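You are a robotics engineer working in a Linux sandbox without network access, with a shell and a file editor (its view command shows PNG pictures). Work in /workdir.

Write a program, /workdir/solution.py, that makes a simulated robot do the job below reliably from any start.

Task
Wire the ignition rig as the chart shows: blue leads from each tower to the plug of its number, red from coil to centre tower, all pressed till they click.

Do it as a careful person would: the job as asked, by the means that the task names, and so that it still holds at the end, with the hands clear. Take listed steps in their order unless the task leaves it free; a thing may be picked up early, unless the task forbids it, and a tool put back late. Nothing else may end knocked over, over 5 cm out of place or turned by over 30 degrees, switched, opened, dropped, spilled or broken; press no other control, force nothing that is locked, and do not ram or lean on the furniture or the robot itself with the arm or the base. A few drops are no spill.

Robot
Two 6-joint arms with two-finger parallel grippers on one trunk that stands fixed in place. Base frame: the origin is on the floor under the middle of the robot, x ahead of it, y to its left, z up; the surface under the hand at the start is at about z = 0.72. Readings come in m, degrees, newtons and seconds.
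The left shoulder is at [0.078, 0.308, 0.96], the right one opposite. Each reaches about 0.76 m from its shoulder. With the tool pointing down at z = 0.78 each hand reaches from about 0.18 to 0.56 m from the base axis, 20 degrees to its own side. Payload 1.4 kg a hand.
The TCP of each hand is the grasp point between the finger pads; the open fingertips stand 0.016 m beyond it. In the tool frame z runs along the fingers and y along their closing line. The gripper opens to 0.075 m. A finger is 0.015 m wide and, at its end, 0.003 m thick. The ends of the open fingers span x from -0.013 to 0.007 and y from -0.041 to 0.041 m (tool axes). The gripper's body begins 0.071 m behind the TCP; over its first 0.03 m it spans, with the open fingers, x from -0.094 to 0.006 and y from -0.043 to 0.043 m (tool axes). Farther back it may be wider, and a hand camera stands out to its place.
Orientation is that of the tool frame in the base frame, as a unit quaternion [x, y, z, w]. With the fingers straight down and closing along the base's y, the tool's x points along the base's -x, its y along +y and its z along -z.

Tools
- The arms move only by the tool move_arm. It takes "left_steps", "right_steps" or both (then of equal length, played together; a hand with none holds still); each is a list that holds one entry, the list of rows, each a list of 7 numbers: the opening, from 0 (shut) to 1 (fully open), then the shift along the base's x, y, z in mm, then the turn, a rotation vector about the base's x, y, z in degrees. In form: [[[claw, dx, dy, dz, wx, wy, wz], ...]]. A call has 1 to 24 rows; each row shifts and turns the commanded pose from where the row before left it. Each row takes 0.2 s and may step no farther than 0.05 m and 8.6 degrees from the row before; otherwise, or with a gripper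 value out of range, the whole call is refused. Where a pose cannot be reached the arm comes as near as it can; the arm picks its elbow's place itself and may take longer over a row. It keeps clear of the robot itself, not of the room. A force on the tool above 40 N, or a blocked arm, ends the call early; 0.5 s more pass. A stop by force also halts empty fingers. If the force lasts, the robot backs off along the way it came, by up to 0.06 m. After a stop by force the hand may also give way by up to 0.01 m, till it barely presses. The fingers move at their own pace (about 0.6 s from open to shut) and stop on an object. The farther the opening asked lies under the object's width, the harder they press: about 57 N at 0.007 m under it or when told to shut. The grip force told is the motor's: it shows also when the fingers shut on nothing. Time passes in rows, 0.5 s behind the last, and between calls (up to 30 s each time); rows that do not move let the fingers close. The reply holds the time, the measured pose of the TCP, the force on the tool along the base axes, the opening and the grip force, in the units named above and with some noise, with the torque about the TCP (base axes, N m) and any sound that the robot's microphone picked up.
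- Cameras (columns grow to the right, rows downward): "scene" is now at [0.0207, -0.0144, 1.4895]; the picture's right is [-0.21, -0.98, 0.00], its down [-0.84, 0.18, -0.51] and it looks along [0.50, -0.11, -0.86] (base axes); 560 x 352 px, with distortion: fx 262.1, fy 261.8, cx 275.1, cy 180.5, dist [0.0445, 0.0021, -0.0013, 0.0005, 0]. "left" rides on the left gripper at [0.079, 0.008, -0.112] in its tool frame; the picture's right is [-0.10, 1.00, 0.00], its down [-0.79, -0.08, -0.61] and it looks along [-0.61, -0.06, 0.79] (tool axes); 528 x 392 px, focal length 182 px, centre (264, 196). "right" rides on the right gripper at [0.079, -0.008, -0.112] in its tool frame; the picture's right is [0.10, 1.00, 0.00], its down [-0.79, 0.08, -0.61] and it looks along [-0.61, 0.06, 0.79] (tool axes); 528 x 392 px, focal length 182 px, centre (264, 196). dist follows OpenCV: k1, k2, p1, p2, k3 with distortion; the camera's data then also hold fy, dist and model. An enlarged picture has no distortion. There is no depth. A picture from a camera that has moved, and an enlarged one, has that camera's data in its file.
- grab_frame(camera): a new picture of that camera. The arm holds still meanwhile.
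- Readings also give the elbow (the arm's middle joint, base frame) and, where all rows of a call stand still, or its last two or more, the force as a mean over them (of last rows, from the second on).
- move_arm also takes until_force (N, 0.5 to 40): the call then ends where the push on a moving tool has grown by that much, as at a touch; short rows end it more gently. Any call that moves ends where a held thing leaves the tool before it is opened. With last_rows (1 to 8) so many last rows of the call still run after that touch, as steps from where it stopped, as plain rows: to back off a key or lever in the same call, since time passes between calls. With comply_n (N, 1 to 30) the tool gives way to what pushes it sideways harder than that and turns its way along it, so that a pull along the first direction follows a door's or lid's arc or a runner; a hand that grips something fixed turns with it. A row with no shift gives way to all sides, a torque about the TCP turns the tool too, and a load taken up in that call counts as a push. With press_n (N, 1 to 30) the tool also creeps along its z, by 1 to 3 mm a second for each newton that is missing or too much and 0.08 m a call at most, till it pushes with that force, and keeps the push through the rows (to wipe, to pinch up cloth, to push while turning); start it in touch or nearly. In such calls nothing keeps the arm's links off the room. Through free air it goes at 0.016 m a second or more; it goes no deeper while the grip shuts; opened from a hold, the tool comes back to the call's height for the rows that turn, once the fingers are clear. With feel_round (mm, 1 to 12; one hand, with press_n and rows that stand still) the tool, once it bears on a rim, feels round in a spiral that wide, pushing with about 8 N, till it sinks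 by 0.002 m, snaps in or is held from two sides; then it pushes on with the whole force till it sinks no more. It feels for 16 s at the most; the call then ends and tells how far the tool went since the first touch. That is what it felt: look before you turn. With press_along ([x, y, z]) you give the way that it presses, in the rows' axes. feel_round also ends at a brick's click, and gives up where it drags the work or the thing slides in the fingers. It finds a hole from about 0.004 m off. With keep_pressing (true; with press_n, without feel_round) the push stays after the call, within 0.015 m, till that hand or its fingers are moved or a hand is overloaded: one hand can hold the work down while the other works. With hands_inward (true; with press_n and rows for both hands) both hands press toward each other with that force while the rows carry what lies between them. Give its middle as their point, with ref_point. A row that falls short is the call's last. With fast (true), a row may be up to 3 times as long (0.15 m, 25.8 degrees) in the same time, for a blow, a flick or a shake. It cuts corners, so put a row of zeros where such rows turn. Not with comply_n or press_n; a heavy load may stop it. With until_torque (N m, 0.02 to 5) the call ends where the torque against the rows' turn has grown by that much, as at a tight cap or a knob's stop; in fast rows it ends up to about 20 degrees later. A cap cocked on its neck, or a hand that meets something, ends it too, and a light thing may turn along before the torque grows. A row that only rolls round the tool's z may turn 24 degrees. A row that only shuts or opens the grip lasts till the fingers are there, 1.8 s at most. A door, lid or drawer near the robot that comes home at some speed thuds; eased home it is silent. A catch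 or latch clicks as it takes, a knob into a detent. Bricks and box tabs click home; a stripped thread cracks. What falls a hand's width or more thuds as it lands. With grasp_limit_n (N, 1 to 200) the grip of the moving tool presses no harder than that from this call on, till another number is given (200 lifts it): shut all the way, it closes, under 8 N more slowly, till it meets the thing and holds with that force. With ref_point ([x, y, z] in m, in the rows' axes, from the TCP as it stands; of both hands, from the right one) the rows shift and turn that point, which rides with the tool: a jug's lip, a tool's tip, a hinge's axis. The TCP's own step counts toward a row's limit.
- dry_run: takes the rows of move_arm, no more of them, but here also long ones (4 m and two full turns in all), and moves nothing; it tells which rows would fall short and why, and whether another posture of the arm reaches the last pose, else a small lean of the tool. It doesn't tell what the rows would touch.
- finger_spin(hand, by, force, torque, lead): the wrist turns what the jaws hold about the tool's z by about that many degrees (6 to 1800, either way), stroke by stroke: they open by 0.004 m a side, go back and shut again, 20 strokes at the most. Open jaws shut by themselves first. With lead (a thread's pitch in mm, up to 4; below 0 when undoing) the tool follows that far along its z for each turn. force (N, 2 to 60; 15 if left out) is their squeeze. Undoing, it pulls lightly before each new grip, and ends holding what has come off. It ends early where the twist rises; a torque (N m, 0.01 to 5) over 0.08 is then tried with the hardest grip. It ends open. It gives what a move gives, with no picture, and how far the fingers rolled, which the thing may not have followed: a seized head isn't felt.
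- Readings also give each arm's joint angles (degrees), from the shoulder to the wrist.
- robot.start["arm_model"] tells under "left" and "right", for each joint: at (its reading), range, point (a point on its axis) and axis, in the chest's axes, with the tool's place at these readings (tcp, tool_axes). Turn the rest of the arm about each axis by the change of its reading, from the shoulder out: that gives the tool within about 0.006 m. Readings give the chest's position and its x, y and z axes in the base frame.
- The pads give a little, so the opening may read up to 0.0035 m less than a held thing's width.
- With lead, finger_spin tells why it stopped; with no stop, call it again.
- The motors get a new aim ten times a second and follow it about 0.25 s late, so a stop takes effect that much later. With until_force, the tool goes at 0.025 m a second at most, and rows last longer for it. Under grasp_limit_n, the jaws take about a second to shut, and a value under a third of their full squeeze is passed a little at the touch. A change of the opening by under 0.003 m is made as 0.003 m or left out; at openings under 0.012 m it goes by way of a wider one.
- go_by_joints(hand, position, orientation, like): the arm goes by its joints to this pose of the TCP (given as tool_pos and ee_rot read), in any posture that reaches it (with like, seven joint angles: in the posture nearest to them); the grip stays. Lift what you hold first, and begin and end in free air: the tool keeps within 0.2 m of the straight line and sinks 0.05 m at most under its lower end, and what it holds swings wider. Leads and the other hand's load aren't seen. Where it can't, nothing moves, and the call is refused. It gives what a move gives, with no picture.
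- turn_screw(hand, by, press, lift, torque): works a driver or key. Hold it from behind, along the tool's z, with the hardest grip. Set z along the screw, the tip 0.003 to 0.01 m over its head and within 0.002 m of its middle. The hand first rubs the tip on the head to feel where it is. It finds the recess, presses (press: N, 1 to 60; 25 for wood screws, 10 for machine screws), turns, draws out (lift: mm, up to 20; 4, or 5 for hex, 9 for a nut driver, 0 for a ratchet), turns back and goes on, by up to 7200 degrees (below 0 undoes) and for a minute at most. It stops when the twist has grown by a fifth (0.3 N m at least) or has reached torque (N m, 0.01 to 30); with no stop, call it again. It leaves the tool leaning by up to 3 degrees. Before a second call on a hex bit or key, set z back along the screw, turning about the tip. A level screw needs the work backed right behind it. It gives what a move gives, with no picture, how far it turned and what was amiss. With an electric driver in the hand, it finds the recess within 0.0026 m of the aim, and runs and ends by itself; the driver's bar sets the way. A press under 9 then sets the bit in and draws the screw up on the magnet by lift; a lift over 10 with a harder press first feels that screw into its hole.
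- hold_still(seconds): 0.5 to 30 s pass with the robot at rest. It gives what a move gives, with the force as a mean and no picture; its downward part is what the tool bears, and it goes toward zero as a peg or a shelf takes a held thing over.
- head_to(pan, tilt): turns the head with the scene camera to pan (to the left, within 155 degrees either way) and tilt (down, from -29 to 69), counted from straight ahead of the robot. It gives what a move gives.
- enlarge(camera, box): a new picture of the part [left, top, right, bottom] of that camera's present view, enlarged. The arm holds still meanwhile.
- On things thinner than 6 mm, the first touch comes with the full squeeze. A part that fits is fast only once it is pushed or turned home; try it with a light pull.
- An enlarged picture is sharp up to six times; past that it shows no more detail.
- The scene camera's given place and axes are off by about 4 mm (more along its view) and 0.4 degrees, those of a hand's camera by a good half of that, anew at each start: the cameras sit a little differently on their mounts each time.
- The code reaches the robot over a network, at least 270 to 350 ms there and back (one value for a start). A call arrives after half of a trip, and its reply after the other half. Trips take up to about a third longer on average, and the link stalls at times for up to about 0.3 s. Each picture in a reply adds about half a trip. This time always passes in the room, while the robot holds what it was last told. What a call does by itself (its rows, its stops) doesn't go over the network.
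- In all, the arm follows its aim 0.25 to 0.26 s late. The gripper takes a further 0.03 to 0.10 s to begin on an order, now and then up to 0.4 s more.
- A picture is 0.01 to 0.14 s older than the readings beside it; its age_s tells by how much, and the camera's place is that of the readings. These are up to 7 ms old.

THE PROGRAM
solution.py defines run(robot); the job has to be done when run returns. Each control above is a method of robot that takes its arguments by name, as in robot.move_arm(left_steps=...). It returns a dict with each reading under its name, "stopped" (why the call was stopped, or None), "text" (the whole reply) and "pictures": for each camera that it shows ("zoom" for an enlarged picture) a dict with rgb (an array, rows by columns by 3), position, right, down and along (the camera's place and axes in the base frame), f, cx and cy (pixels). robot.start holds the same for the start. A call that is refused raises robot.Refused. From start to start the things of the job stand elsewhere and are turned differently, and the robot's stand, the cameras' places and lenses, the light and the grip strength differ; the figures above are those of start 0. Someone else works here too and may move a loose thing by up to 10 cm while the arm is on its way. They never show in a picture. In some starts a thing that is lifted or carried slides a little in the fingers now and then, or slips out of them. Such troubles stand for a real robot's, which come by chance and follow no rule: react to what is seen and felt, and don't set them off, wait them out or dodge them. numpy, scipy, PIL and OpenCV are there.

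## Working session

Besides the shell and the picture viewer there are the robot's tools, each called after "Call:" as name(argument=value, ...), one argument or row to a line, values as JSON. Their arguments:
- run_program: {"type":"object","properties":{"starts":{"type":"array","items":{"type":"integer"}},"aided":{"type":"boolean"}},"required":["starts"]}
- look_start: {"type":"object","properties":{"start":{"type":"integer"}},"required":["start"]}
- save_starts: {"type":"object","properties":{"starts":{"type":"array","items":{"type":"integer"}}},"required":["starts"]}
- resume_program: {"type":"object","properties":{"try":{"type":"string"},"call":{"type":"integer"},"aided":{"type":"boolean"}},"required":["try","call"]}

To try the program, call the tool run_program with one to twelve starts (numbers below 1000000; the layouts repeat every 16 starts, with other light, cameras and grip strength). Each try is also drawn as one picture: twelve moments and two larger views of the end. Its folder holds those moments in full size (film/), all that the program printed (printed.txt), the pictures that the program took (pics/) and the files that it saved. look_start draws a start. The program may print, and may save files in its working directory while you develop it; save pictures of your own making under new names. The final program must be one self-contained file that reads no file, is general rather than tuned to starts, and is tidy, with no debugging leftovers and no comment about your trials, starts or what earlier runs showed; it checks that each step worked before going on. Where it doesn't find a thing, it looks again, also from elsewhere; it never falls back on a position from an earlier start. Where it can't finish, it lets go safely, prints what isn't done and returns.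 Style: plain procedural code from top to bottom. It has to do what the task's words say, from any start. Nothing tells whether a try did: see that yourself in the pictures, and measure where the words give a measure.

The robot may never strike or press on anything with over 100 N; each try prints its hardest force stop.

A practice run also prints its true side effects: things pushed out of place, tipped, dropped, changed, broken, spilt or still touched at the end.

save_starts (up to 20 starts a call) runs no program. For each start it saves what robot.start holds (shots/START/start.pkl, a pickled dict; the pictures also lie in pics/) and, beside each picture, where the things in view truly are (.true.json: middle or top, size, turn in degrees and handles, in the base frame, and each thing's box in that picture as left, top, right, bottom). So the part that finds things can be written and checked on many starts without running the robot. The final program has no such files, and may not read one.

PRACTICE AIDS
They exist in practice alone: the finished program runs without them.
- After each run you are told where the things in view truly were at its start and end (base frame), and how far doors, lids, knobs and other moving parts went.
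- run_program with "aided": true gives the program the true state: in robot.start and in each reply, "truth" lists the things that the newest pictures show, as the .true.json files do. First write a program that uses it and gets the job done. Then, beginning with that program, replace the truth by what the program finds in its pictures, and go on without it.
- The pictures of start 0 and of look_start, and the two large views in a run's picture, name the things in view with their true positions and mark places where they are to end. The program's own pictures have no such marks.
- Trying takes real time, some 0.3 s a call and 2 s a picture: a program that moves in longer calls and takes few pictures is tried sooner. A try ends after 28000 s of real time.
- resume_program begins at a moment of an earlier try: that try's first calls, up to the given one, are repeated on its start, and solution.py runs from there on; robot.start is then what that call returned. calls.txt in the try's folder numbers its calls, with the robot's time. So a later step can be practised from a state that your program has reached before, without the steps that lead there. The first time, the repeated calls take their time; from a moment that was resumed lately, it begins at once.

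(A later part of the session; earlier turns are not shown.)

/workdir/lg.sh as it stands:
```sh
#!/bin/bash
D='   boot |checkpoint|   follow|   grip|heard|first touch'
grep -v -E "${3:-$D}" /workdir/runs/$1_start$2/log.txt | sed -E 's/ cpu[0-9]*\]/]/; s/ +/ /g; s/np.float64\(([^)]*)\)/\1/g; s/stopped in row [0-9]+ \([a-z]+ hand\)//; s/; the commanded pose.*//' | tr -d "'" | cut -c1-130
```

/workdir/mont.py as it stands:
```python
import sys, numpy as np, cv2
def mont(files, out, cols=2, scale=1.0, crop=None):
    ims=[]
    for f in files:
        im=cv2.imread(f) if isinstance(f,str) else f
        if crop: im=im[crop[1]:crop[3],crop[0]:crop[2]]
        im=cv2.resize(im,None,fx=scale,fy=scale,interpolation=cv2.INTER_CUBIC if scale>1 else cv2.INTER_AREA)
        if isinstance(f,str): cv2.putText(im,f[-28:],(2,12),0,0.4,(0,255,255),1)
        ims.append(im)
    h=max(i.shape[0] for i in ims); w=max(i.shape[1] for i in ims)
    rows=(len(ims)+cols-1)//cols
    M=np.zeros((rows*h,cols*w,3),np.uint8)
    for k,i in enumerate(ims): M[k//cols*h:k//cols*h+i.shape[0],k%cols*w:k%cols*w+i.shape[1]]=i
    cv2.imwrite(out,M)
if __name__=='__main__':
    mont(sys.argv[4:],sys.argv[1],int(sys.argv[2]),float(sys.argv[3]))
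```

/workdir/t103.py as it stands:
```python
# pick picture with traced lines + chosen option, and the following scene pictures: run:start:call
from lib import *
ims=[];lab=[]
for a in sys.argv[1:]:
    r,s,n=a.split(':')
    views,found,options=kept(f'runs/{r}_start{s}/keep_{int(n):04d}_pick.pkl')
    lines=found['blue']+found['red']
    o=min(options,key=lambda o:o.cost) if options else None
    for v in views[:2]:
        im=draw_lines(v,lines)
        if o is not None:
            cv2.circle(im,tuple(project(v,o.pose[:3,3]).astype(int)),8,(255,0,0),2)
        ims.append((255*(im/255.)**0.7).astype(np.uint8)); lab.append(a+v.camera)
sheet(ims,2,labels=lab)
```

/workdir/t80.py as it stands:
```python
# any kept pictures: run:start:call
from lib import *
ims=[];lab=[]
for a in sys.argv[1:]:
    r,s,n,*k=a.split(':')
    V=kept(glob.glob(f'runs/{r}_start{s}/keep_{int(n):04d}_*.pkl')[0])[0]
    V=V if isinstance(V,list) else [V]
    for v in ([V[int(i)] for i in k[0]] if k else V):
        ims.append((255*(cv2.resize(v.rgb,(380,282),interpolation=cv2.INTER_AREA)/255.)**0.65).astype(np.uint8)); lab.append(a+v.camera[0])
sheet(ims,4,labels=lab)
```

View /workdir/v/b.png

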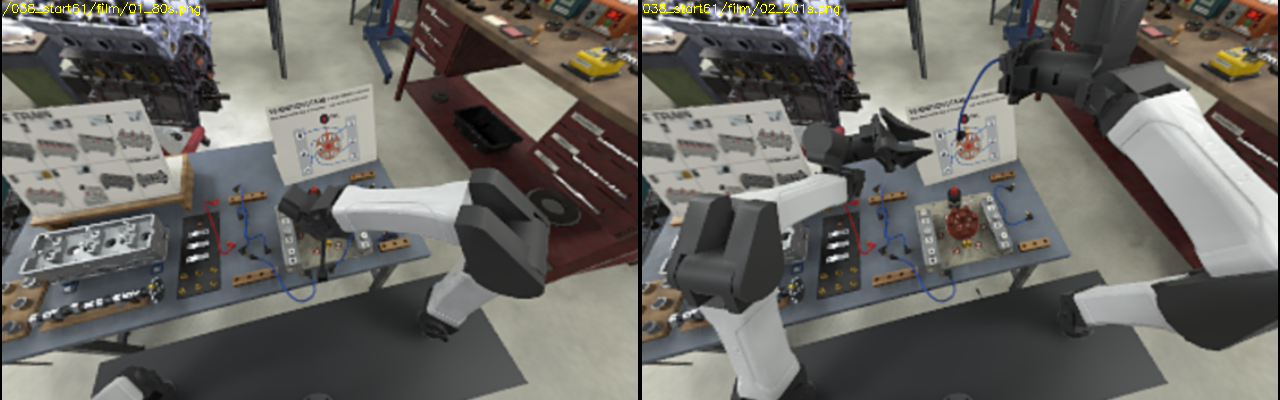

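```bash
cd /workdir; grep -n thud runs/038_start66/log.txt; ./lg.sh 038 66 '   boot |checkpoint|   follow|   grip|first touch|   way|waits|   push|   pull|   top|   pin|in the way|   land|   hover' | awk -F'[][ ]' '$2>=45 && $2<=560' | cut -c1-110 | head -120; python3 mont.py v/b.png 3 0.8 runs/038_start66/film/0[1-9]*.png
```

```text
249:[374 1020s cpu199] {heard: thud, thud}
836:[1400 2980s cpu439] {heard: thud}
964:[1678 3525s cpu484] {heard: thud, thud, thud, thud}
[48 128s] set up [True, True] [ 0.4179 -0.0748 0. 0.0182] [ 0.258 0.018 -0.026 0.23 ]
[48 128s] JOB (tower 1, plug 1)
[58 146s] options [(b, 4.1), (b, 9.0), (b, 7.7)]
[67 159s] pick [ 0.0203 -0.2297 0.725 ] (right, blue)
[77 184s] scan [(0.73, 198), (0.75, 306)] [204, 312, 36, 144, 96, 114] tangled
[77 184s] take tangled
[79 197s] lay down [0.03 0.25 0.76] 205.0 211.0
[82 207s] lay down [ 0.05 -0.2 0.76] 86.0 211.0
[100 244s] options [(b, 4.9), (b, -0.9), (b, 8.3), (b, 8.0), (b, 4.7), (b, 1.2)]
[106 256s] STOP : the force on the tool changed by as much as was asked; the commanded
[109 260s] pick [0.0797 0.1605 0.7245] None
[120 280s] options [(b, -0.5)]
[129 297s] pick [ 0.0502 -0.2299 0.725 ] (right, blue)
[138 324s] scan [(0.83, 306), (0.59, 276)] [306, 66, 168, 48] tangled
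[138 324s] take tangled
[139 334s] lay down [0.05 0.24 0.76] 231.0 236.0
[158 380s] options [(b, 6.7), (b, -2.2), (b, 6.7), (b, 0.3), (b, 9.3), (b, 9.4), (b, 8.8), (r, 13.1)]
[167 401s] pick [0.05 0.1599 0.725 ] (right, blue)
[177 433s] scan [(0.65, 174), (0.86, 66)] [174, 60, 168] 
[178 433s] take cost 5.3 False [100. 10.]
[187 466s] scan [(0.53, 162), (0.75, 282)] [168, 192] 
[188 466s] take cost 9.5 False [-50. 10.]
[197 498s] scan [(0.66, 168)] [174, 198] 
[198 498s] take cost 7.3 False [120. 0.]
[207 543s] scan [(0.6, 252), (0.66, 180)] [162, 186] 
[208 543s] take cost 9.0 False [-50. 20.]
[218 593s] scan [(0.62, 186), (0.68, 234)] [192, 162] 
[219 593s] take cost 10.2 False [120. -15.]
[229 642s] scan [(0.65, 138), (0.65, 234)] [144, 168] 
[230 642s] take cost 12.5 False [100. 10.]
[240 680s] scan [(0.57, 288), (0.6, 210)] [180, 210, 162] 
[241 680s] take cost 11.9 False [-60. 0.]
[251 730s] scan [(0.61, 30), (0.69, 192)] [30, 132, 156] 
[254 748s] lay down [ 0.05 -0.21 0.76] 0.0 250.0
[271 786s] options [(b, 1.5), (b, 1.8)]
[281 802s] pick [ 0.0727 -0.1148 0.7244] (right, blue)
[291 828s] scan [(0.78, 48), (0.81, 306)] [54, 276, 60, 12] 
[292 828s] take cost 0.7 False [30. 20.]
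[308 863s] closed 0.0112
[311 863s] plan cost 0.8
[312 866s] hand over True cost 0.2 [-0.03 0. 0.06] [-0.01 0.01 0.06] 0.0
[317 882s] take None
[324 894s] scan [(0.74, 258), (0.76, 270)] [258, 12, 144] tangled
[324 894s] take tangled
[326 907s] lay down [0.02 0.29 0.76] 180.0 217.0
[343 945s] options [(b, 13.4), (b, 3.3), (b, 7.0), (b, 6.5), (b, 10.0), (b, 2.2), (b, 19.4)]
[354 966s] pick [0.05 0.22 0.725] (left, blue)
[365 992s] scan [(0.69, 60), (0.7, 78)] [54, 78, 240, 102] 
[366 992s] take cost 2.9 False [-60. -15.]
[374 1020s] {heard: thud, thud}
[389 1033s] closed 0.0107
[391 1033s] plan cost 2.7
[392 1038s] hand over True cost 1.6 [-0.08 -0.16 0.03] [ 0.02 -0.08 0.06] 0.04
[398 1057s] take None
[405 1068s] scan [(0.79, 258)] [258] 
[406 1068s] take cost 4.5 False [-80. 0.]
[426 1108s] closed 0.025
[433 1109s] tail True [ 7.5 -0.6 2.4]
[437 1118s] closed 0.0237
[444 1120s] tail True [ 9.1 -3.5 0.5]
[450 1131s] closed 0.0251
[457 1132s] tail True [13.9 -2. 6.5]
[460 1141s] closed 0.0098
[463 1141s] plan cost 6.2
[463 1141s] take None
[465 1152s] seat right plug 1 {left: -90.0, right: -70.0} cost 6.2 [-68. 11. -1.]
[475 1163s] ENTER True
[480 1178s] eased False [ 0.1 -0.1 -13.6] [-5. -2. 9.]
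[482 1182s] press plug 1 4.6
[494 1201s] {heard: snap}
[498 1211s] seat left tower 1 {left: -90.0, right: -70.0} cost 4.0 [-67. 4. 10.]
[510 1224s] ENTER True
[515 1237s] eased False [ -3.1 -2.3 -11.8] [-2. 0. 9.]
[517 1240s] press tower 1 1.0
[542 1270s] {heard: snap}
[554 1298s] inspect [6, 150] [] {p1: -74, t1: -119}
[554 1298s] JOB (tower 2, plug 2)
```

View /workdir/v/b.png

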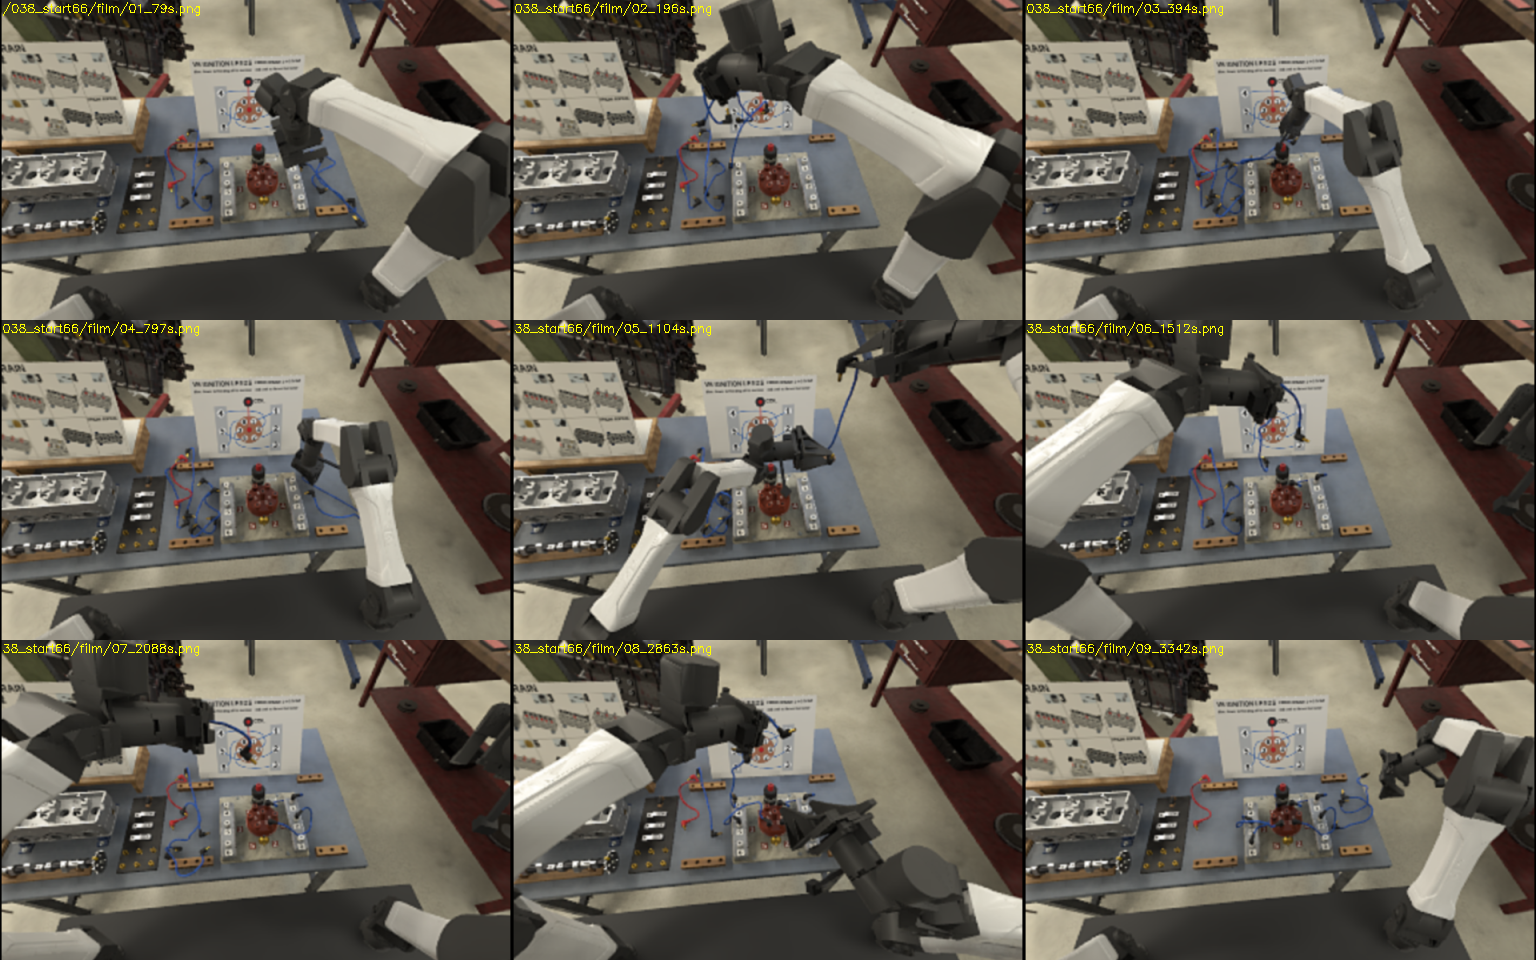

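```bash
cd /workdir; ./lg.sh 038 66 '   boot |checkpoint|   follow|   grip|first touch|   way|waits|   push|   pull|   top|   pin|in the way|   land|   hover' | awk -F'[][ ]' '$2>=1565 && $2<=1830' | cut -c1-150 | head -50; ls runs/038_start66/keep_1[56]*pick* runs/038_start66/keep_1[67]*rig*; awk '$1>=1655 && $1<=1690' runs/038_start66/calls.txt | tr '\n' ';'
```

```text
[1568 3272s] inspect [66, 156, 306, 126, 0, 0, 66, 66] [] {p1: -74, t1: -119, t2: -110, p2: -50, p5: 50, t5: 70, p6: -20, t6: 20}
[1568 3272s] JOB (tower 3, plug 3)
[1579 3294s] options [(b, 6.7)]
[1595 3321s] pick [0.02 0.0999 0.7251] None
[1606 3342s] options [(b, 4.5), (b, 4.1)]
[1614 3357s] pick [ 0.08 -0.26 0.725] (right, blue)
[1625 3389s] scan [(0.74, 306)] [312, 12, 114, 6, 6, 72, 144, 6, 36, 6] tangled
[1625 3389s] take tangled
[1626 3402s] lay down [0.04 0.23 0.76] 18.0 67.0
[1633 3424s] STOP : the force on the tool passed its limit at 50 N (the readings are fro
[1633 3424s] retrace 115 369
[1634 3426s] STOP : the force on the tool passed its limit at 40 N (the readings are fro
[1635 3427s] STOP : the force on the tool passed its limit at 40 N (the readings are fro
[1635 3427s] {heard: pop}
[1635 3427s] retrace 19 265
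[1646 3445s] options []
[1646 3445s] pick [-0.04 -0.05 0.725] None
[1647 3450s] STOP : the force on the tool passed its limit at 42 N (the readings are fro
[1647 3450s] retrace 70 367
[1658 3468s] options [(b, -1.0), (b, 11.7)]
[1659 3473s] STOP : the force on the tool passed its limit at 44 N (the readings are fro
[1659 3473s] retrace 69 369
[1670 3490s] pick [-0.0101 0.2201 0.725 ] (left, blue)
[1671 3492s] STOP : the force on the tool passed its limit at 42 N (the readings are fro
[1671 3492s] retrace 59 375
[1676 3519s] {heard: pop}
[1678 3525s] {heard: thud, thud, thud, thud}
[1682 3529s] scan [(0.68, 90)] [96, 96] 
[1683 3529s] take cost 0.0 False [ 0. 20.]
[1702 3561s] closed 0.0104
[1704 3561s] plan cost 0.6
[1705 3564s] hand over True cost 0.2 [ 0. -0.04 0.1 ] [0.05 0.02 0.08] -0.03
[1711 3587s] take None
[1718 3601s] scan [(0.79, 270)] [276] 
[1719 3601s] take cost 0.6 False [50. 10.]
[1735 3630s] closed 0.0102
[1736 3630s] plan cost 1.3
[1736 3630s] take None
[1738 3638s] seat left tower 3 {left: 10.0, right: -10.0} cost 1.3 [51. -8. -3.]
[1748 3649s] ENTER True
[1753 3663s] eased False [ 1.6 1.6 -13.7] [-6. 4. 8.]
[1755 3667s] press tower 3 0.8
[1770 3688s] {heard: snap}
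[1774 3699s] seat right plug 3 {left: 10.0, right: -10.0} cost 0.5 [ 3. -19. 2.]
[1783 3709s] ENTER True
[1788 3721s] eased False [-2.9 0.5 -8. ] [ 2. 1. 13.]
[1790 3724s] press plug 3 0.2
[1804 3745s] {heard: snap}
[1816 3766s] EMPTY plug 5
[1816 3766s] EMPTY tower 5
runs/038_start66/keep_1579_pick.pkl
runs/038_start66/keep_1606_pick.pkl
runs/038_start66/keep_1646_pick.pkl
runs/038_start66/keep_1658_pick.pkl
1655 3465.4 s move_arm;1656 3465.7 s enlarge;1657 3468.1 s move_arm;1658 3468.4 s enlarge;1659 3473.0 s move_arm;1660 3475.9 s move_arm;1661 3478.9 s move_arm;1662 3480.2 s move_arm;1663 3481.2 s move_arm;1664 3481.5 s enlarge;1665 3482.7 s move_arm;1666 3483.7 s move_arm;1667 3484.9 s move_arm;1668 3486.6 s move_arm;1669 3487.8 s move_arm;1670 3489.5 s move_arm;1671 3492.2 s move_arm;1672 3494.8 s move_arm;1673 3508.8 s move_arm;1674 3509.9 s move_arm;1675 3515.6 s move_arm;1676 3519.1 s move_arm;1677 3519.4 s enlarge;1678 3524.6 s move_arm;1679 3524.9 s enlarge;1680 3528.7 s move_arm;1681 3529.0 s enlarge;1682 3529.5 s enlarge;1683 3536.1 s enlarge;1684 3542.2 s move_arm;1685 3543.3 s move_arm;1686 3545.6 s hold_still;1687 3545.9 s enlarge;1688 3546.4 s enlarge;1689 3546.9 s enlarge;1690 3547.9 s enlarge;ls: cannot access 'runs/038_start66/keep_1[67]*rig*': No such file or directory
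```

```bash
cd /workdir; python3 t103.py 038:66:1606 038:66:1658; cp v/a.png v/b.png; python3 t80.py 038:66:1625 038:66:1646 038:66:1682
```

```text
(no output)
```

View /workdir/v/b.png

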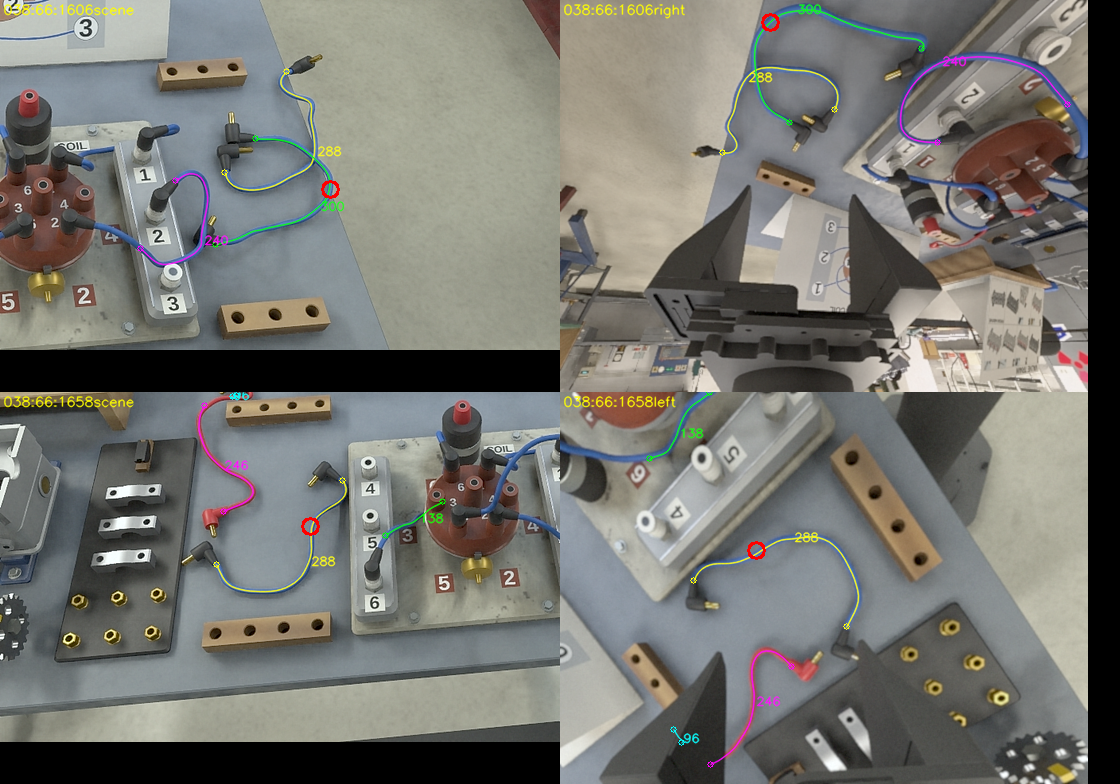

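View /workdir/v/a.png

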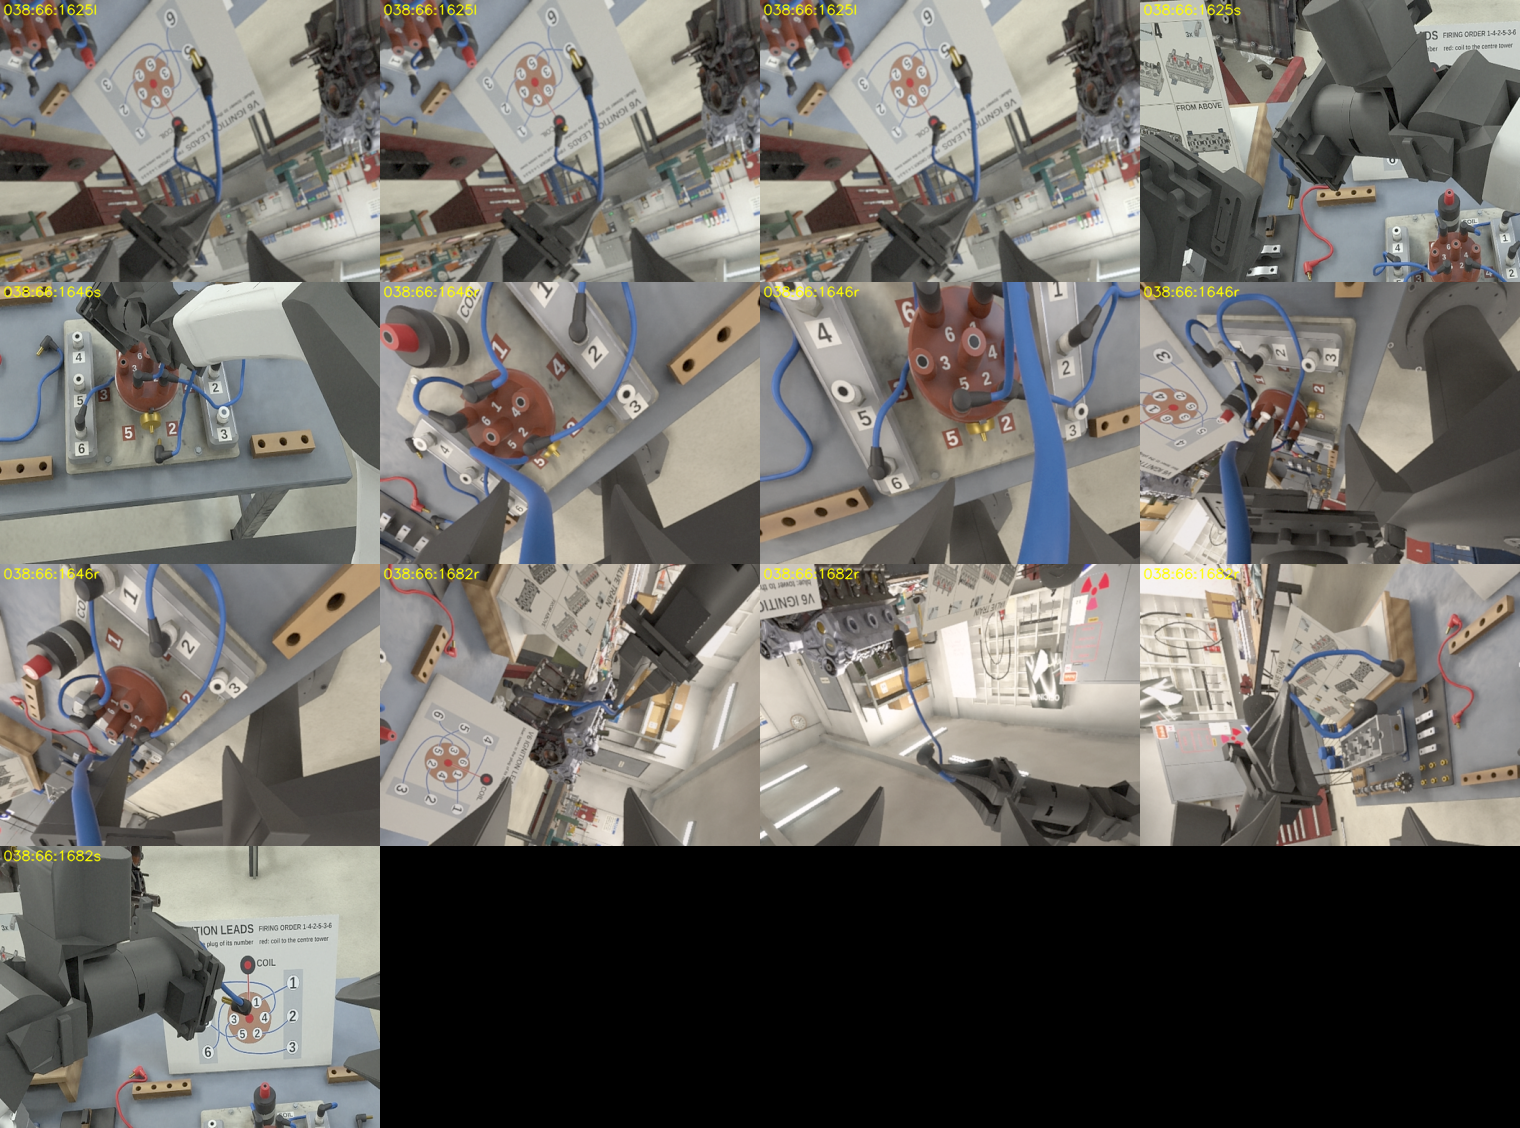

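```bash
cd /workdir; grep -h "STOP" runs/038_start*/log.txt | grep -o "limit at [0-9]* N" | sort | uniq -c | sort -k4 -n | tr '\n' ';'; grep -n "limit at 81" runs/038_start63/log.txt; ./lg.sh 038 63 '   boot |checkpoint|   follow|   grip|first touch|   way|waits|   push|   pull|   top|   pin|in the way|   land|   hover' | awk -F'[][ ]' '$2>=1220 && $2<=2030' | cut -c1-120 | head -150
```

```text
     27 limit at 40 N;      3 limit at 41 N;      5 limit at 42 N;      4 limit at 44 N;      4 limit at 45 N;      2 limit at 46 N;      1 limit at 48 N;      1 limit at 49 N;      1 limit at 50 N;      2 limit at 51 N;      1 limit at 53 N;      1 limit at 54 N;      2 limit at 56 N;      1 limit at 60 N;      1 limit at 62 N;      1 limit at 64 N;      1 limit at 81 N;801:[1475 2886s cpu419] STOP : the force on the tool passed its limit at 81 N (the readings are fro
[1225 2346s] inspect [288, 288, 138, 288, 156, 306, 60, 288, 306, 90] [] {p1: 85, t1: -55, t2: -154, p5: -145, t5: 130, 
[1225 2346s] JOB (tower 4, plug 4)
[1236 2371s] options []
[1236 2371s] pick [ 0.08 -0.05 0.725] None
[1247 2392s] options [(b, 4.9), (r, 2.9)]
[1259 2412s] pick [0.0499 0.28 0.725 ] (left, red)
[1261 2427s] lay down [0.04 0.22 0.76] 6.0 99.0
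[1278 2461s] options [(b, 4.7), (r, 3.7)]
[1287 2474s] pick [0.0798 0.2801 0.725 ] (left, red)
[1288 2488s] lay down [0.05 0.22 0.76] 6.0 100.0
[1293 2501s] {heard: thud}
[1305 2523s] options [(b, 4.7)]
[1316 2542s] pick [0.0799 0.28 0.7249] (left, blue)
[1317 2556s] {heard: thud}
[1326 2576s] scan [(0.77, 72), (0.78, 138)] [78, 138] 
[1327 2576s] take cost 4.4 False [-80. 20.]
[1340 2597s] closed 0.0102
[1342 2597s] plan cost 4.8
[1343 2602s] hand over True cost 2.0 [-0.03 -0.13 0.04] [-0.02 -0.02 0.1 ] 0.06
[1349 2627s] take None
[1349 2627s] regrip right False cost 1.5 [-80. -13. 17.] [-10. 20.] [-0.5 0. -0.9]
[1365 2656s] closed 0.0
[1370 2664s] regripped [-87. -14. 14.] 0.0099
[1370 2664s] regrip right False cost 0.9 [-87. -14. 14.] [-10. 20.] [-0.5 -0.2 -0.9]
[1386 2686s] closed 0.0061
[1388 2693s] turned None 0.0061 [-5. 0. -7.]
[1391 2694s] tail True [ 1.2 -1.3 7.6]
[1394 2699s] closed 0.0096
[1399 2708s] regripped [ -8. -25. 5.] 0.0096
[1406 2720s] scan [(0.85, 258)] [258, 42, 42, 30] 
[1409 2734s] lay down [0.02 0.24 0.76] 126.0 130.0
[1429 2765s] options [(b, -5.4), (b, -2.2)]
[1430 2774s] pick [ 0.0114 -0.0175 0.7258] None
[1442 2792s] options [(b, 1.0)]
[1452 2810s] pick [0.0199 0.28 0.7249] (left, blue)
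[1466 2857s] take cost inf
[1471 2876s] STOP : the force on the tool passed its limit at 51 N (the readings are fro
[1471 2876s] retrace 8 599
[1475 2886s] STOP : the force on the tool passed its limit at 81 N (the readings are fro
[1475 2886s] retrace 0 1208
[1485 2913s] scan [(0.79, 294), (0.8, 306)] [288, 126] 
[1488 2928s] lay down [0.05 0.3 0.76] 86.0 111.0
[1505 2964s] options [(b, 6.4)]
[1516 2990s] pick [ 0.0115 -0.0171 0.7257] (left, blue)
[1517 2992s] STOP : the force on the tool changed by as much as was asked; the commanded
[1517 2992s] retrace 4 77
[1518 2993s] retrace 1 77
[1519 2994s] take lost
[1533 3021s] options [(b, -0.2)]
[1545 3044s] pick [-0.0401 0.2801 0.725 ] (left, blue)
[1555 3073s] scan [(0.81, 306), (0.66, 300)] [306, 48] 
[1555 3073s] take cost 4.2 False [60. 0.]
[1577 3106s] closed 0.0109
[1580 3106s] plan cost 6.2
[1581 3111s] hand over True cost 0.2 [-0.03 0.12 0.01] [0.03 0.04 0.08] -0.0
[1587 3128s] take None
[1588 3128s] take cost inf
[1598 3163s] scan [(0.8, 198)] [204] 
[1598 3163s] take cost 4.1 False [80. 10.]
[1612 3190s] closed 0.0
[1614 3193s] retrace 269 270
[1622 3215s] scan [] [270, 36, 66] 
[1622 3215s] take cost inf
[1632 3247s] scan [(0.6, 288)] [288, 66, 30, 42, 24] 
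[1632 3247s] take cost 3.0 False [-60. 30.]
[1646 3274s] closed 0.0109
[1648 3274s] plan cost 8.0
[1648 3274s] take None
[1648 3274s] seat left tower 4 {left: -60.0, right: 70.0} cost 8.0 [-58. -26. 17.]
[1648 3274s] seat failed False False [array([-1., -1., -1.]), array([-3., 2., 1.])]
[1649 3309s] seat left plug 4 {left: -130.0, right: -30.0} cost 11.5 [-58. -26. 17.]
[1658 3321s] COVERED
[1658 3321s] ENTER False
[1663 3325s] seat failed True False [array([-2., -0., 1.]), array([-1., -0., 1.])]
[1664 3332s] seat left tower 4 {left: -90.0, right: 70.0} cost 13.2 [-56. -25. 14.]
[1673 3343s] COVERED
[1673 3343s] ENTER False
[1677 3348s] seat failed True False [array([-3., -2., 1.]), array([ 1., 0., -0.])]
[1680 3376s] seat right plug 4 {left: -30.0, right: 70.0} cost 16.2 [64. 1. -4.]
[1684 3384s] seat right plug 4 {left: -150.0, right: 120.0} cost 14.4 [45. -0. -2.]
[1693 3390s] ENTER False
[1698 3395s] seat failed True False [array([ 2., 0., -3.]), array([-1., -0., -2.])]
[1699 3405s] seat right plug 4 {left: -30.0, right: 80.0} cost 18.5 [44. 0. -2.]
[1700 3405s] seat failed True False [array([ -6., -10., 1.]), array([10., -0., 1.])]
[1700 3405s] both anew
[1706 3433s] regrip right False cost 0.8 [44. 0. -2.] [-20. 20.] [-0.5 0.6 -0.6]
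[1720 3454s] closed 0.0061
[1722 3461s] turned None 0.0061 [-1. 5. -5.]
[1727 3462s] tail True [ 1.7 -7.9 2.9]
[1733 3471s] closed 0.0102
[1738 3479s] regripped [-19. -21. 5.] 0.0102
[1745 3491s] scan [] [12, 30, 66] 
[1745 3491s] take cost inf
[1754 3515s] scan [(0.77, 216)] [222, 66] 
[1754 3515s] take cost 1.9 False [50. 20.]
[1777 3544s] closed 0.0102
[1780 3544s] plan cost 9.1
[1780 3544s] take None
[1782 3552s] seat left plug 4 {left: 40.0, right: -30.0} cost 9.1 [ 46. -16. -7.]
[1794 3566s] COVERED
[1794 3566s] ENTER False
[1800 3572s] seat failed True False [array([-2., -0., -0.]), array([-0., 1., -0.])]
[1801 3576s] seat left plug 4 {left: -20.0, right: -10.0} cost 10.5 [ 43. -15. -9.]
[1866 3652s] ENTER False
[1872 3657s] seat failed True False [array([ 1., 0., -0.]), array([ 2., -1., -1.])]
[1873 3662s] seat right tower 4 {left: -50.0, right: -10.0} cost 16.6 [-19. -21. 5.]
[1909 3705s] ENTER True
[1914 3717s] eased False [ 0.3 -0.6 -13.5] [-1. 0. 18.]
[1916 3721s] press tower 4 0.4
[1936 3745s] {heard: snap}
[1939 3753s] regrip left True cost 0.9 [ 44. -18. -11.] [ 0. 30.] [-0.6 0.8 -0.2]
[1956 3777s] closed 0.0061
[1958 3783s] turned None 0.0061 [-5. -4. -4.]
[1961 3784s] tail True [ 4.4 -4.1 -4.4]
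[1967 3792s] closed 0.0096
[1972 3799s] regripped [ 1. -37. -2.] 0.0096
[1973 3805s] seat left plug 4 {left: -50.0, right: -10.0} cost 6.6 [ 1. -37. -2.]
[1982 3814s] ENTER True
[1987 3827s] eased False [ 0.9 1.8 -12. ] [-9. 5. 9.]
[1989 3830s] press plug 4 0.5
[2009 3854s] {heard: snap}
[2021 3875s] inspect [306, 294, 150, 294, 282, 126, 180, 18, 18, 306, 300, 108] [] {p1: 85, t1: -45, t2: -159, p5: -154,
[2021 3875s] JOB (coil, centre tower)
```

```bash
cd /workdir; awk -F'[][ ]' '$2>=1452 && $2<=1488' runs/038_start63/log.txt | cut -c1-200; awk '$1>=1452 && $1<=1488' runs/038_start63/calls.txt | tr '\n' ';'; python3 t80.py 038:63:1466 038:63:1485; ls runs/038_start63/pics | wc -l;  ls runs/038_start63/keep_14[5-8]*
```

```text
[1452 2810s cpu390] pick [0.0199 0.28   0.7249] (left, blue)
[1457 2832s cpu393]    way 411 0.007
[1458 2837s cpu396]    way 344 0.006
[1460 2842s cpu399]    way 318 0.005
[1461 2846s cpu402]    way 306 0.005
[1462 2850s cpu405]    way 293 0.005
[1463 2854s cpu407]    way 296 0.005
[1466 2857s cpu408] in the way 0.09
[1466 2857s cpu408] take cost inf
[1468 2867s cpu410]    way 227 0.0
[1469 2870s cpu413]    way 358 0.005
[1471 2876s cpu413] STOP : the force on the tool passed its limit at 51 N (the readings are fro
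[1471 2876s cpu413] retrace 8 599
[1472 2877s cpu418]    way 599 0.013
[1475 2886s cpu419] STOP : the force on the tool passed its limit at 81 N (the readings are fro
[1475 2886s cpu419] retrace 0 1208
[1476 2888s cpu422]    way 492 0.009
[1485 2913s cpu423]    boot 0.79 50
[1485 2913s cpu423]    boot 0.80 52
[1485 2913s cpu424]    boot 0.16 0
[1485 2913s cpu425]    boot 0.64 50
[1485 2913s cpu427]    boot 0.57 49
[1485 2913s cpu427]    boot 0.25 0
[1485 2913s cpu428]    boot 0.25 0
[1485 2913s cpu428]    boot 0.23 0
[1485 2913s cpu429] scan [(0.79, 294), (0.8, 306)] [288, 126] 
[1486 2913s cpu429] in the way 0.096
[1486 2913s cpu429] take in the way
[1488 2928s cpu429] lay down [0.05 0.3  0.76] 86.0 111.0
1452 2810.0 s move_arm;1453 2811.1 s move_arm;1454 2812.0 s move_arm;1455 2826.4 s move_arm;1456 2827.8 s move_arm;1457 2832.4 s move_arm;1458 2836.7 s move_arm;1459 2840.7 s move_arm;1460 2841.7 s move_arm;1461 2845.7 s move_arm;1462 2849.7 s move_arm;1463 2853.5 s move_arm;1464 2857.2 s move_arm;1465 2857.4 s enlarge;1466 2857.9 s enlarge;1467 2863.9 s move_arm;1468 2866.9 s move_arm;1469 2869.7 s move_arm;1470 2874.3 s move_arm;1471 2875.9 s move_arm;1472 2876.8 s move_arm;1473 2883.0 s move_arm;1474 2884.0 s move_arm;1475 2885.9 s move_arm;1476 2887.5 s move_arm;1477 2896.8 s move_arm;1478 2902.4 s move_arm;1479 2904.5 s move_arm;1480 2904.8 s enlarge;1481 2907.7 s move_arm;1482 2908.0 s enlarge;1483 2912.7 s move_arm;1484 2913.0 s enlarge;1485 2913.4 s enlarge;1486 2920.6 s enlarge;1487 2926.4 s move_arm;1488 2927.8 s move_arm;1778
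runs/038_start63/keep_1465_air.pkl
runs/038_start63/keep_1466_way.pkl
runs/038_start63/keep_1485_air.pkl
runs/038_start63/keep_1486_way.pkl
```

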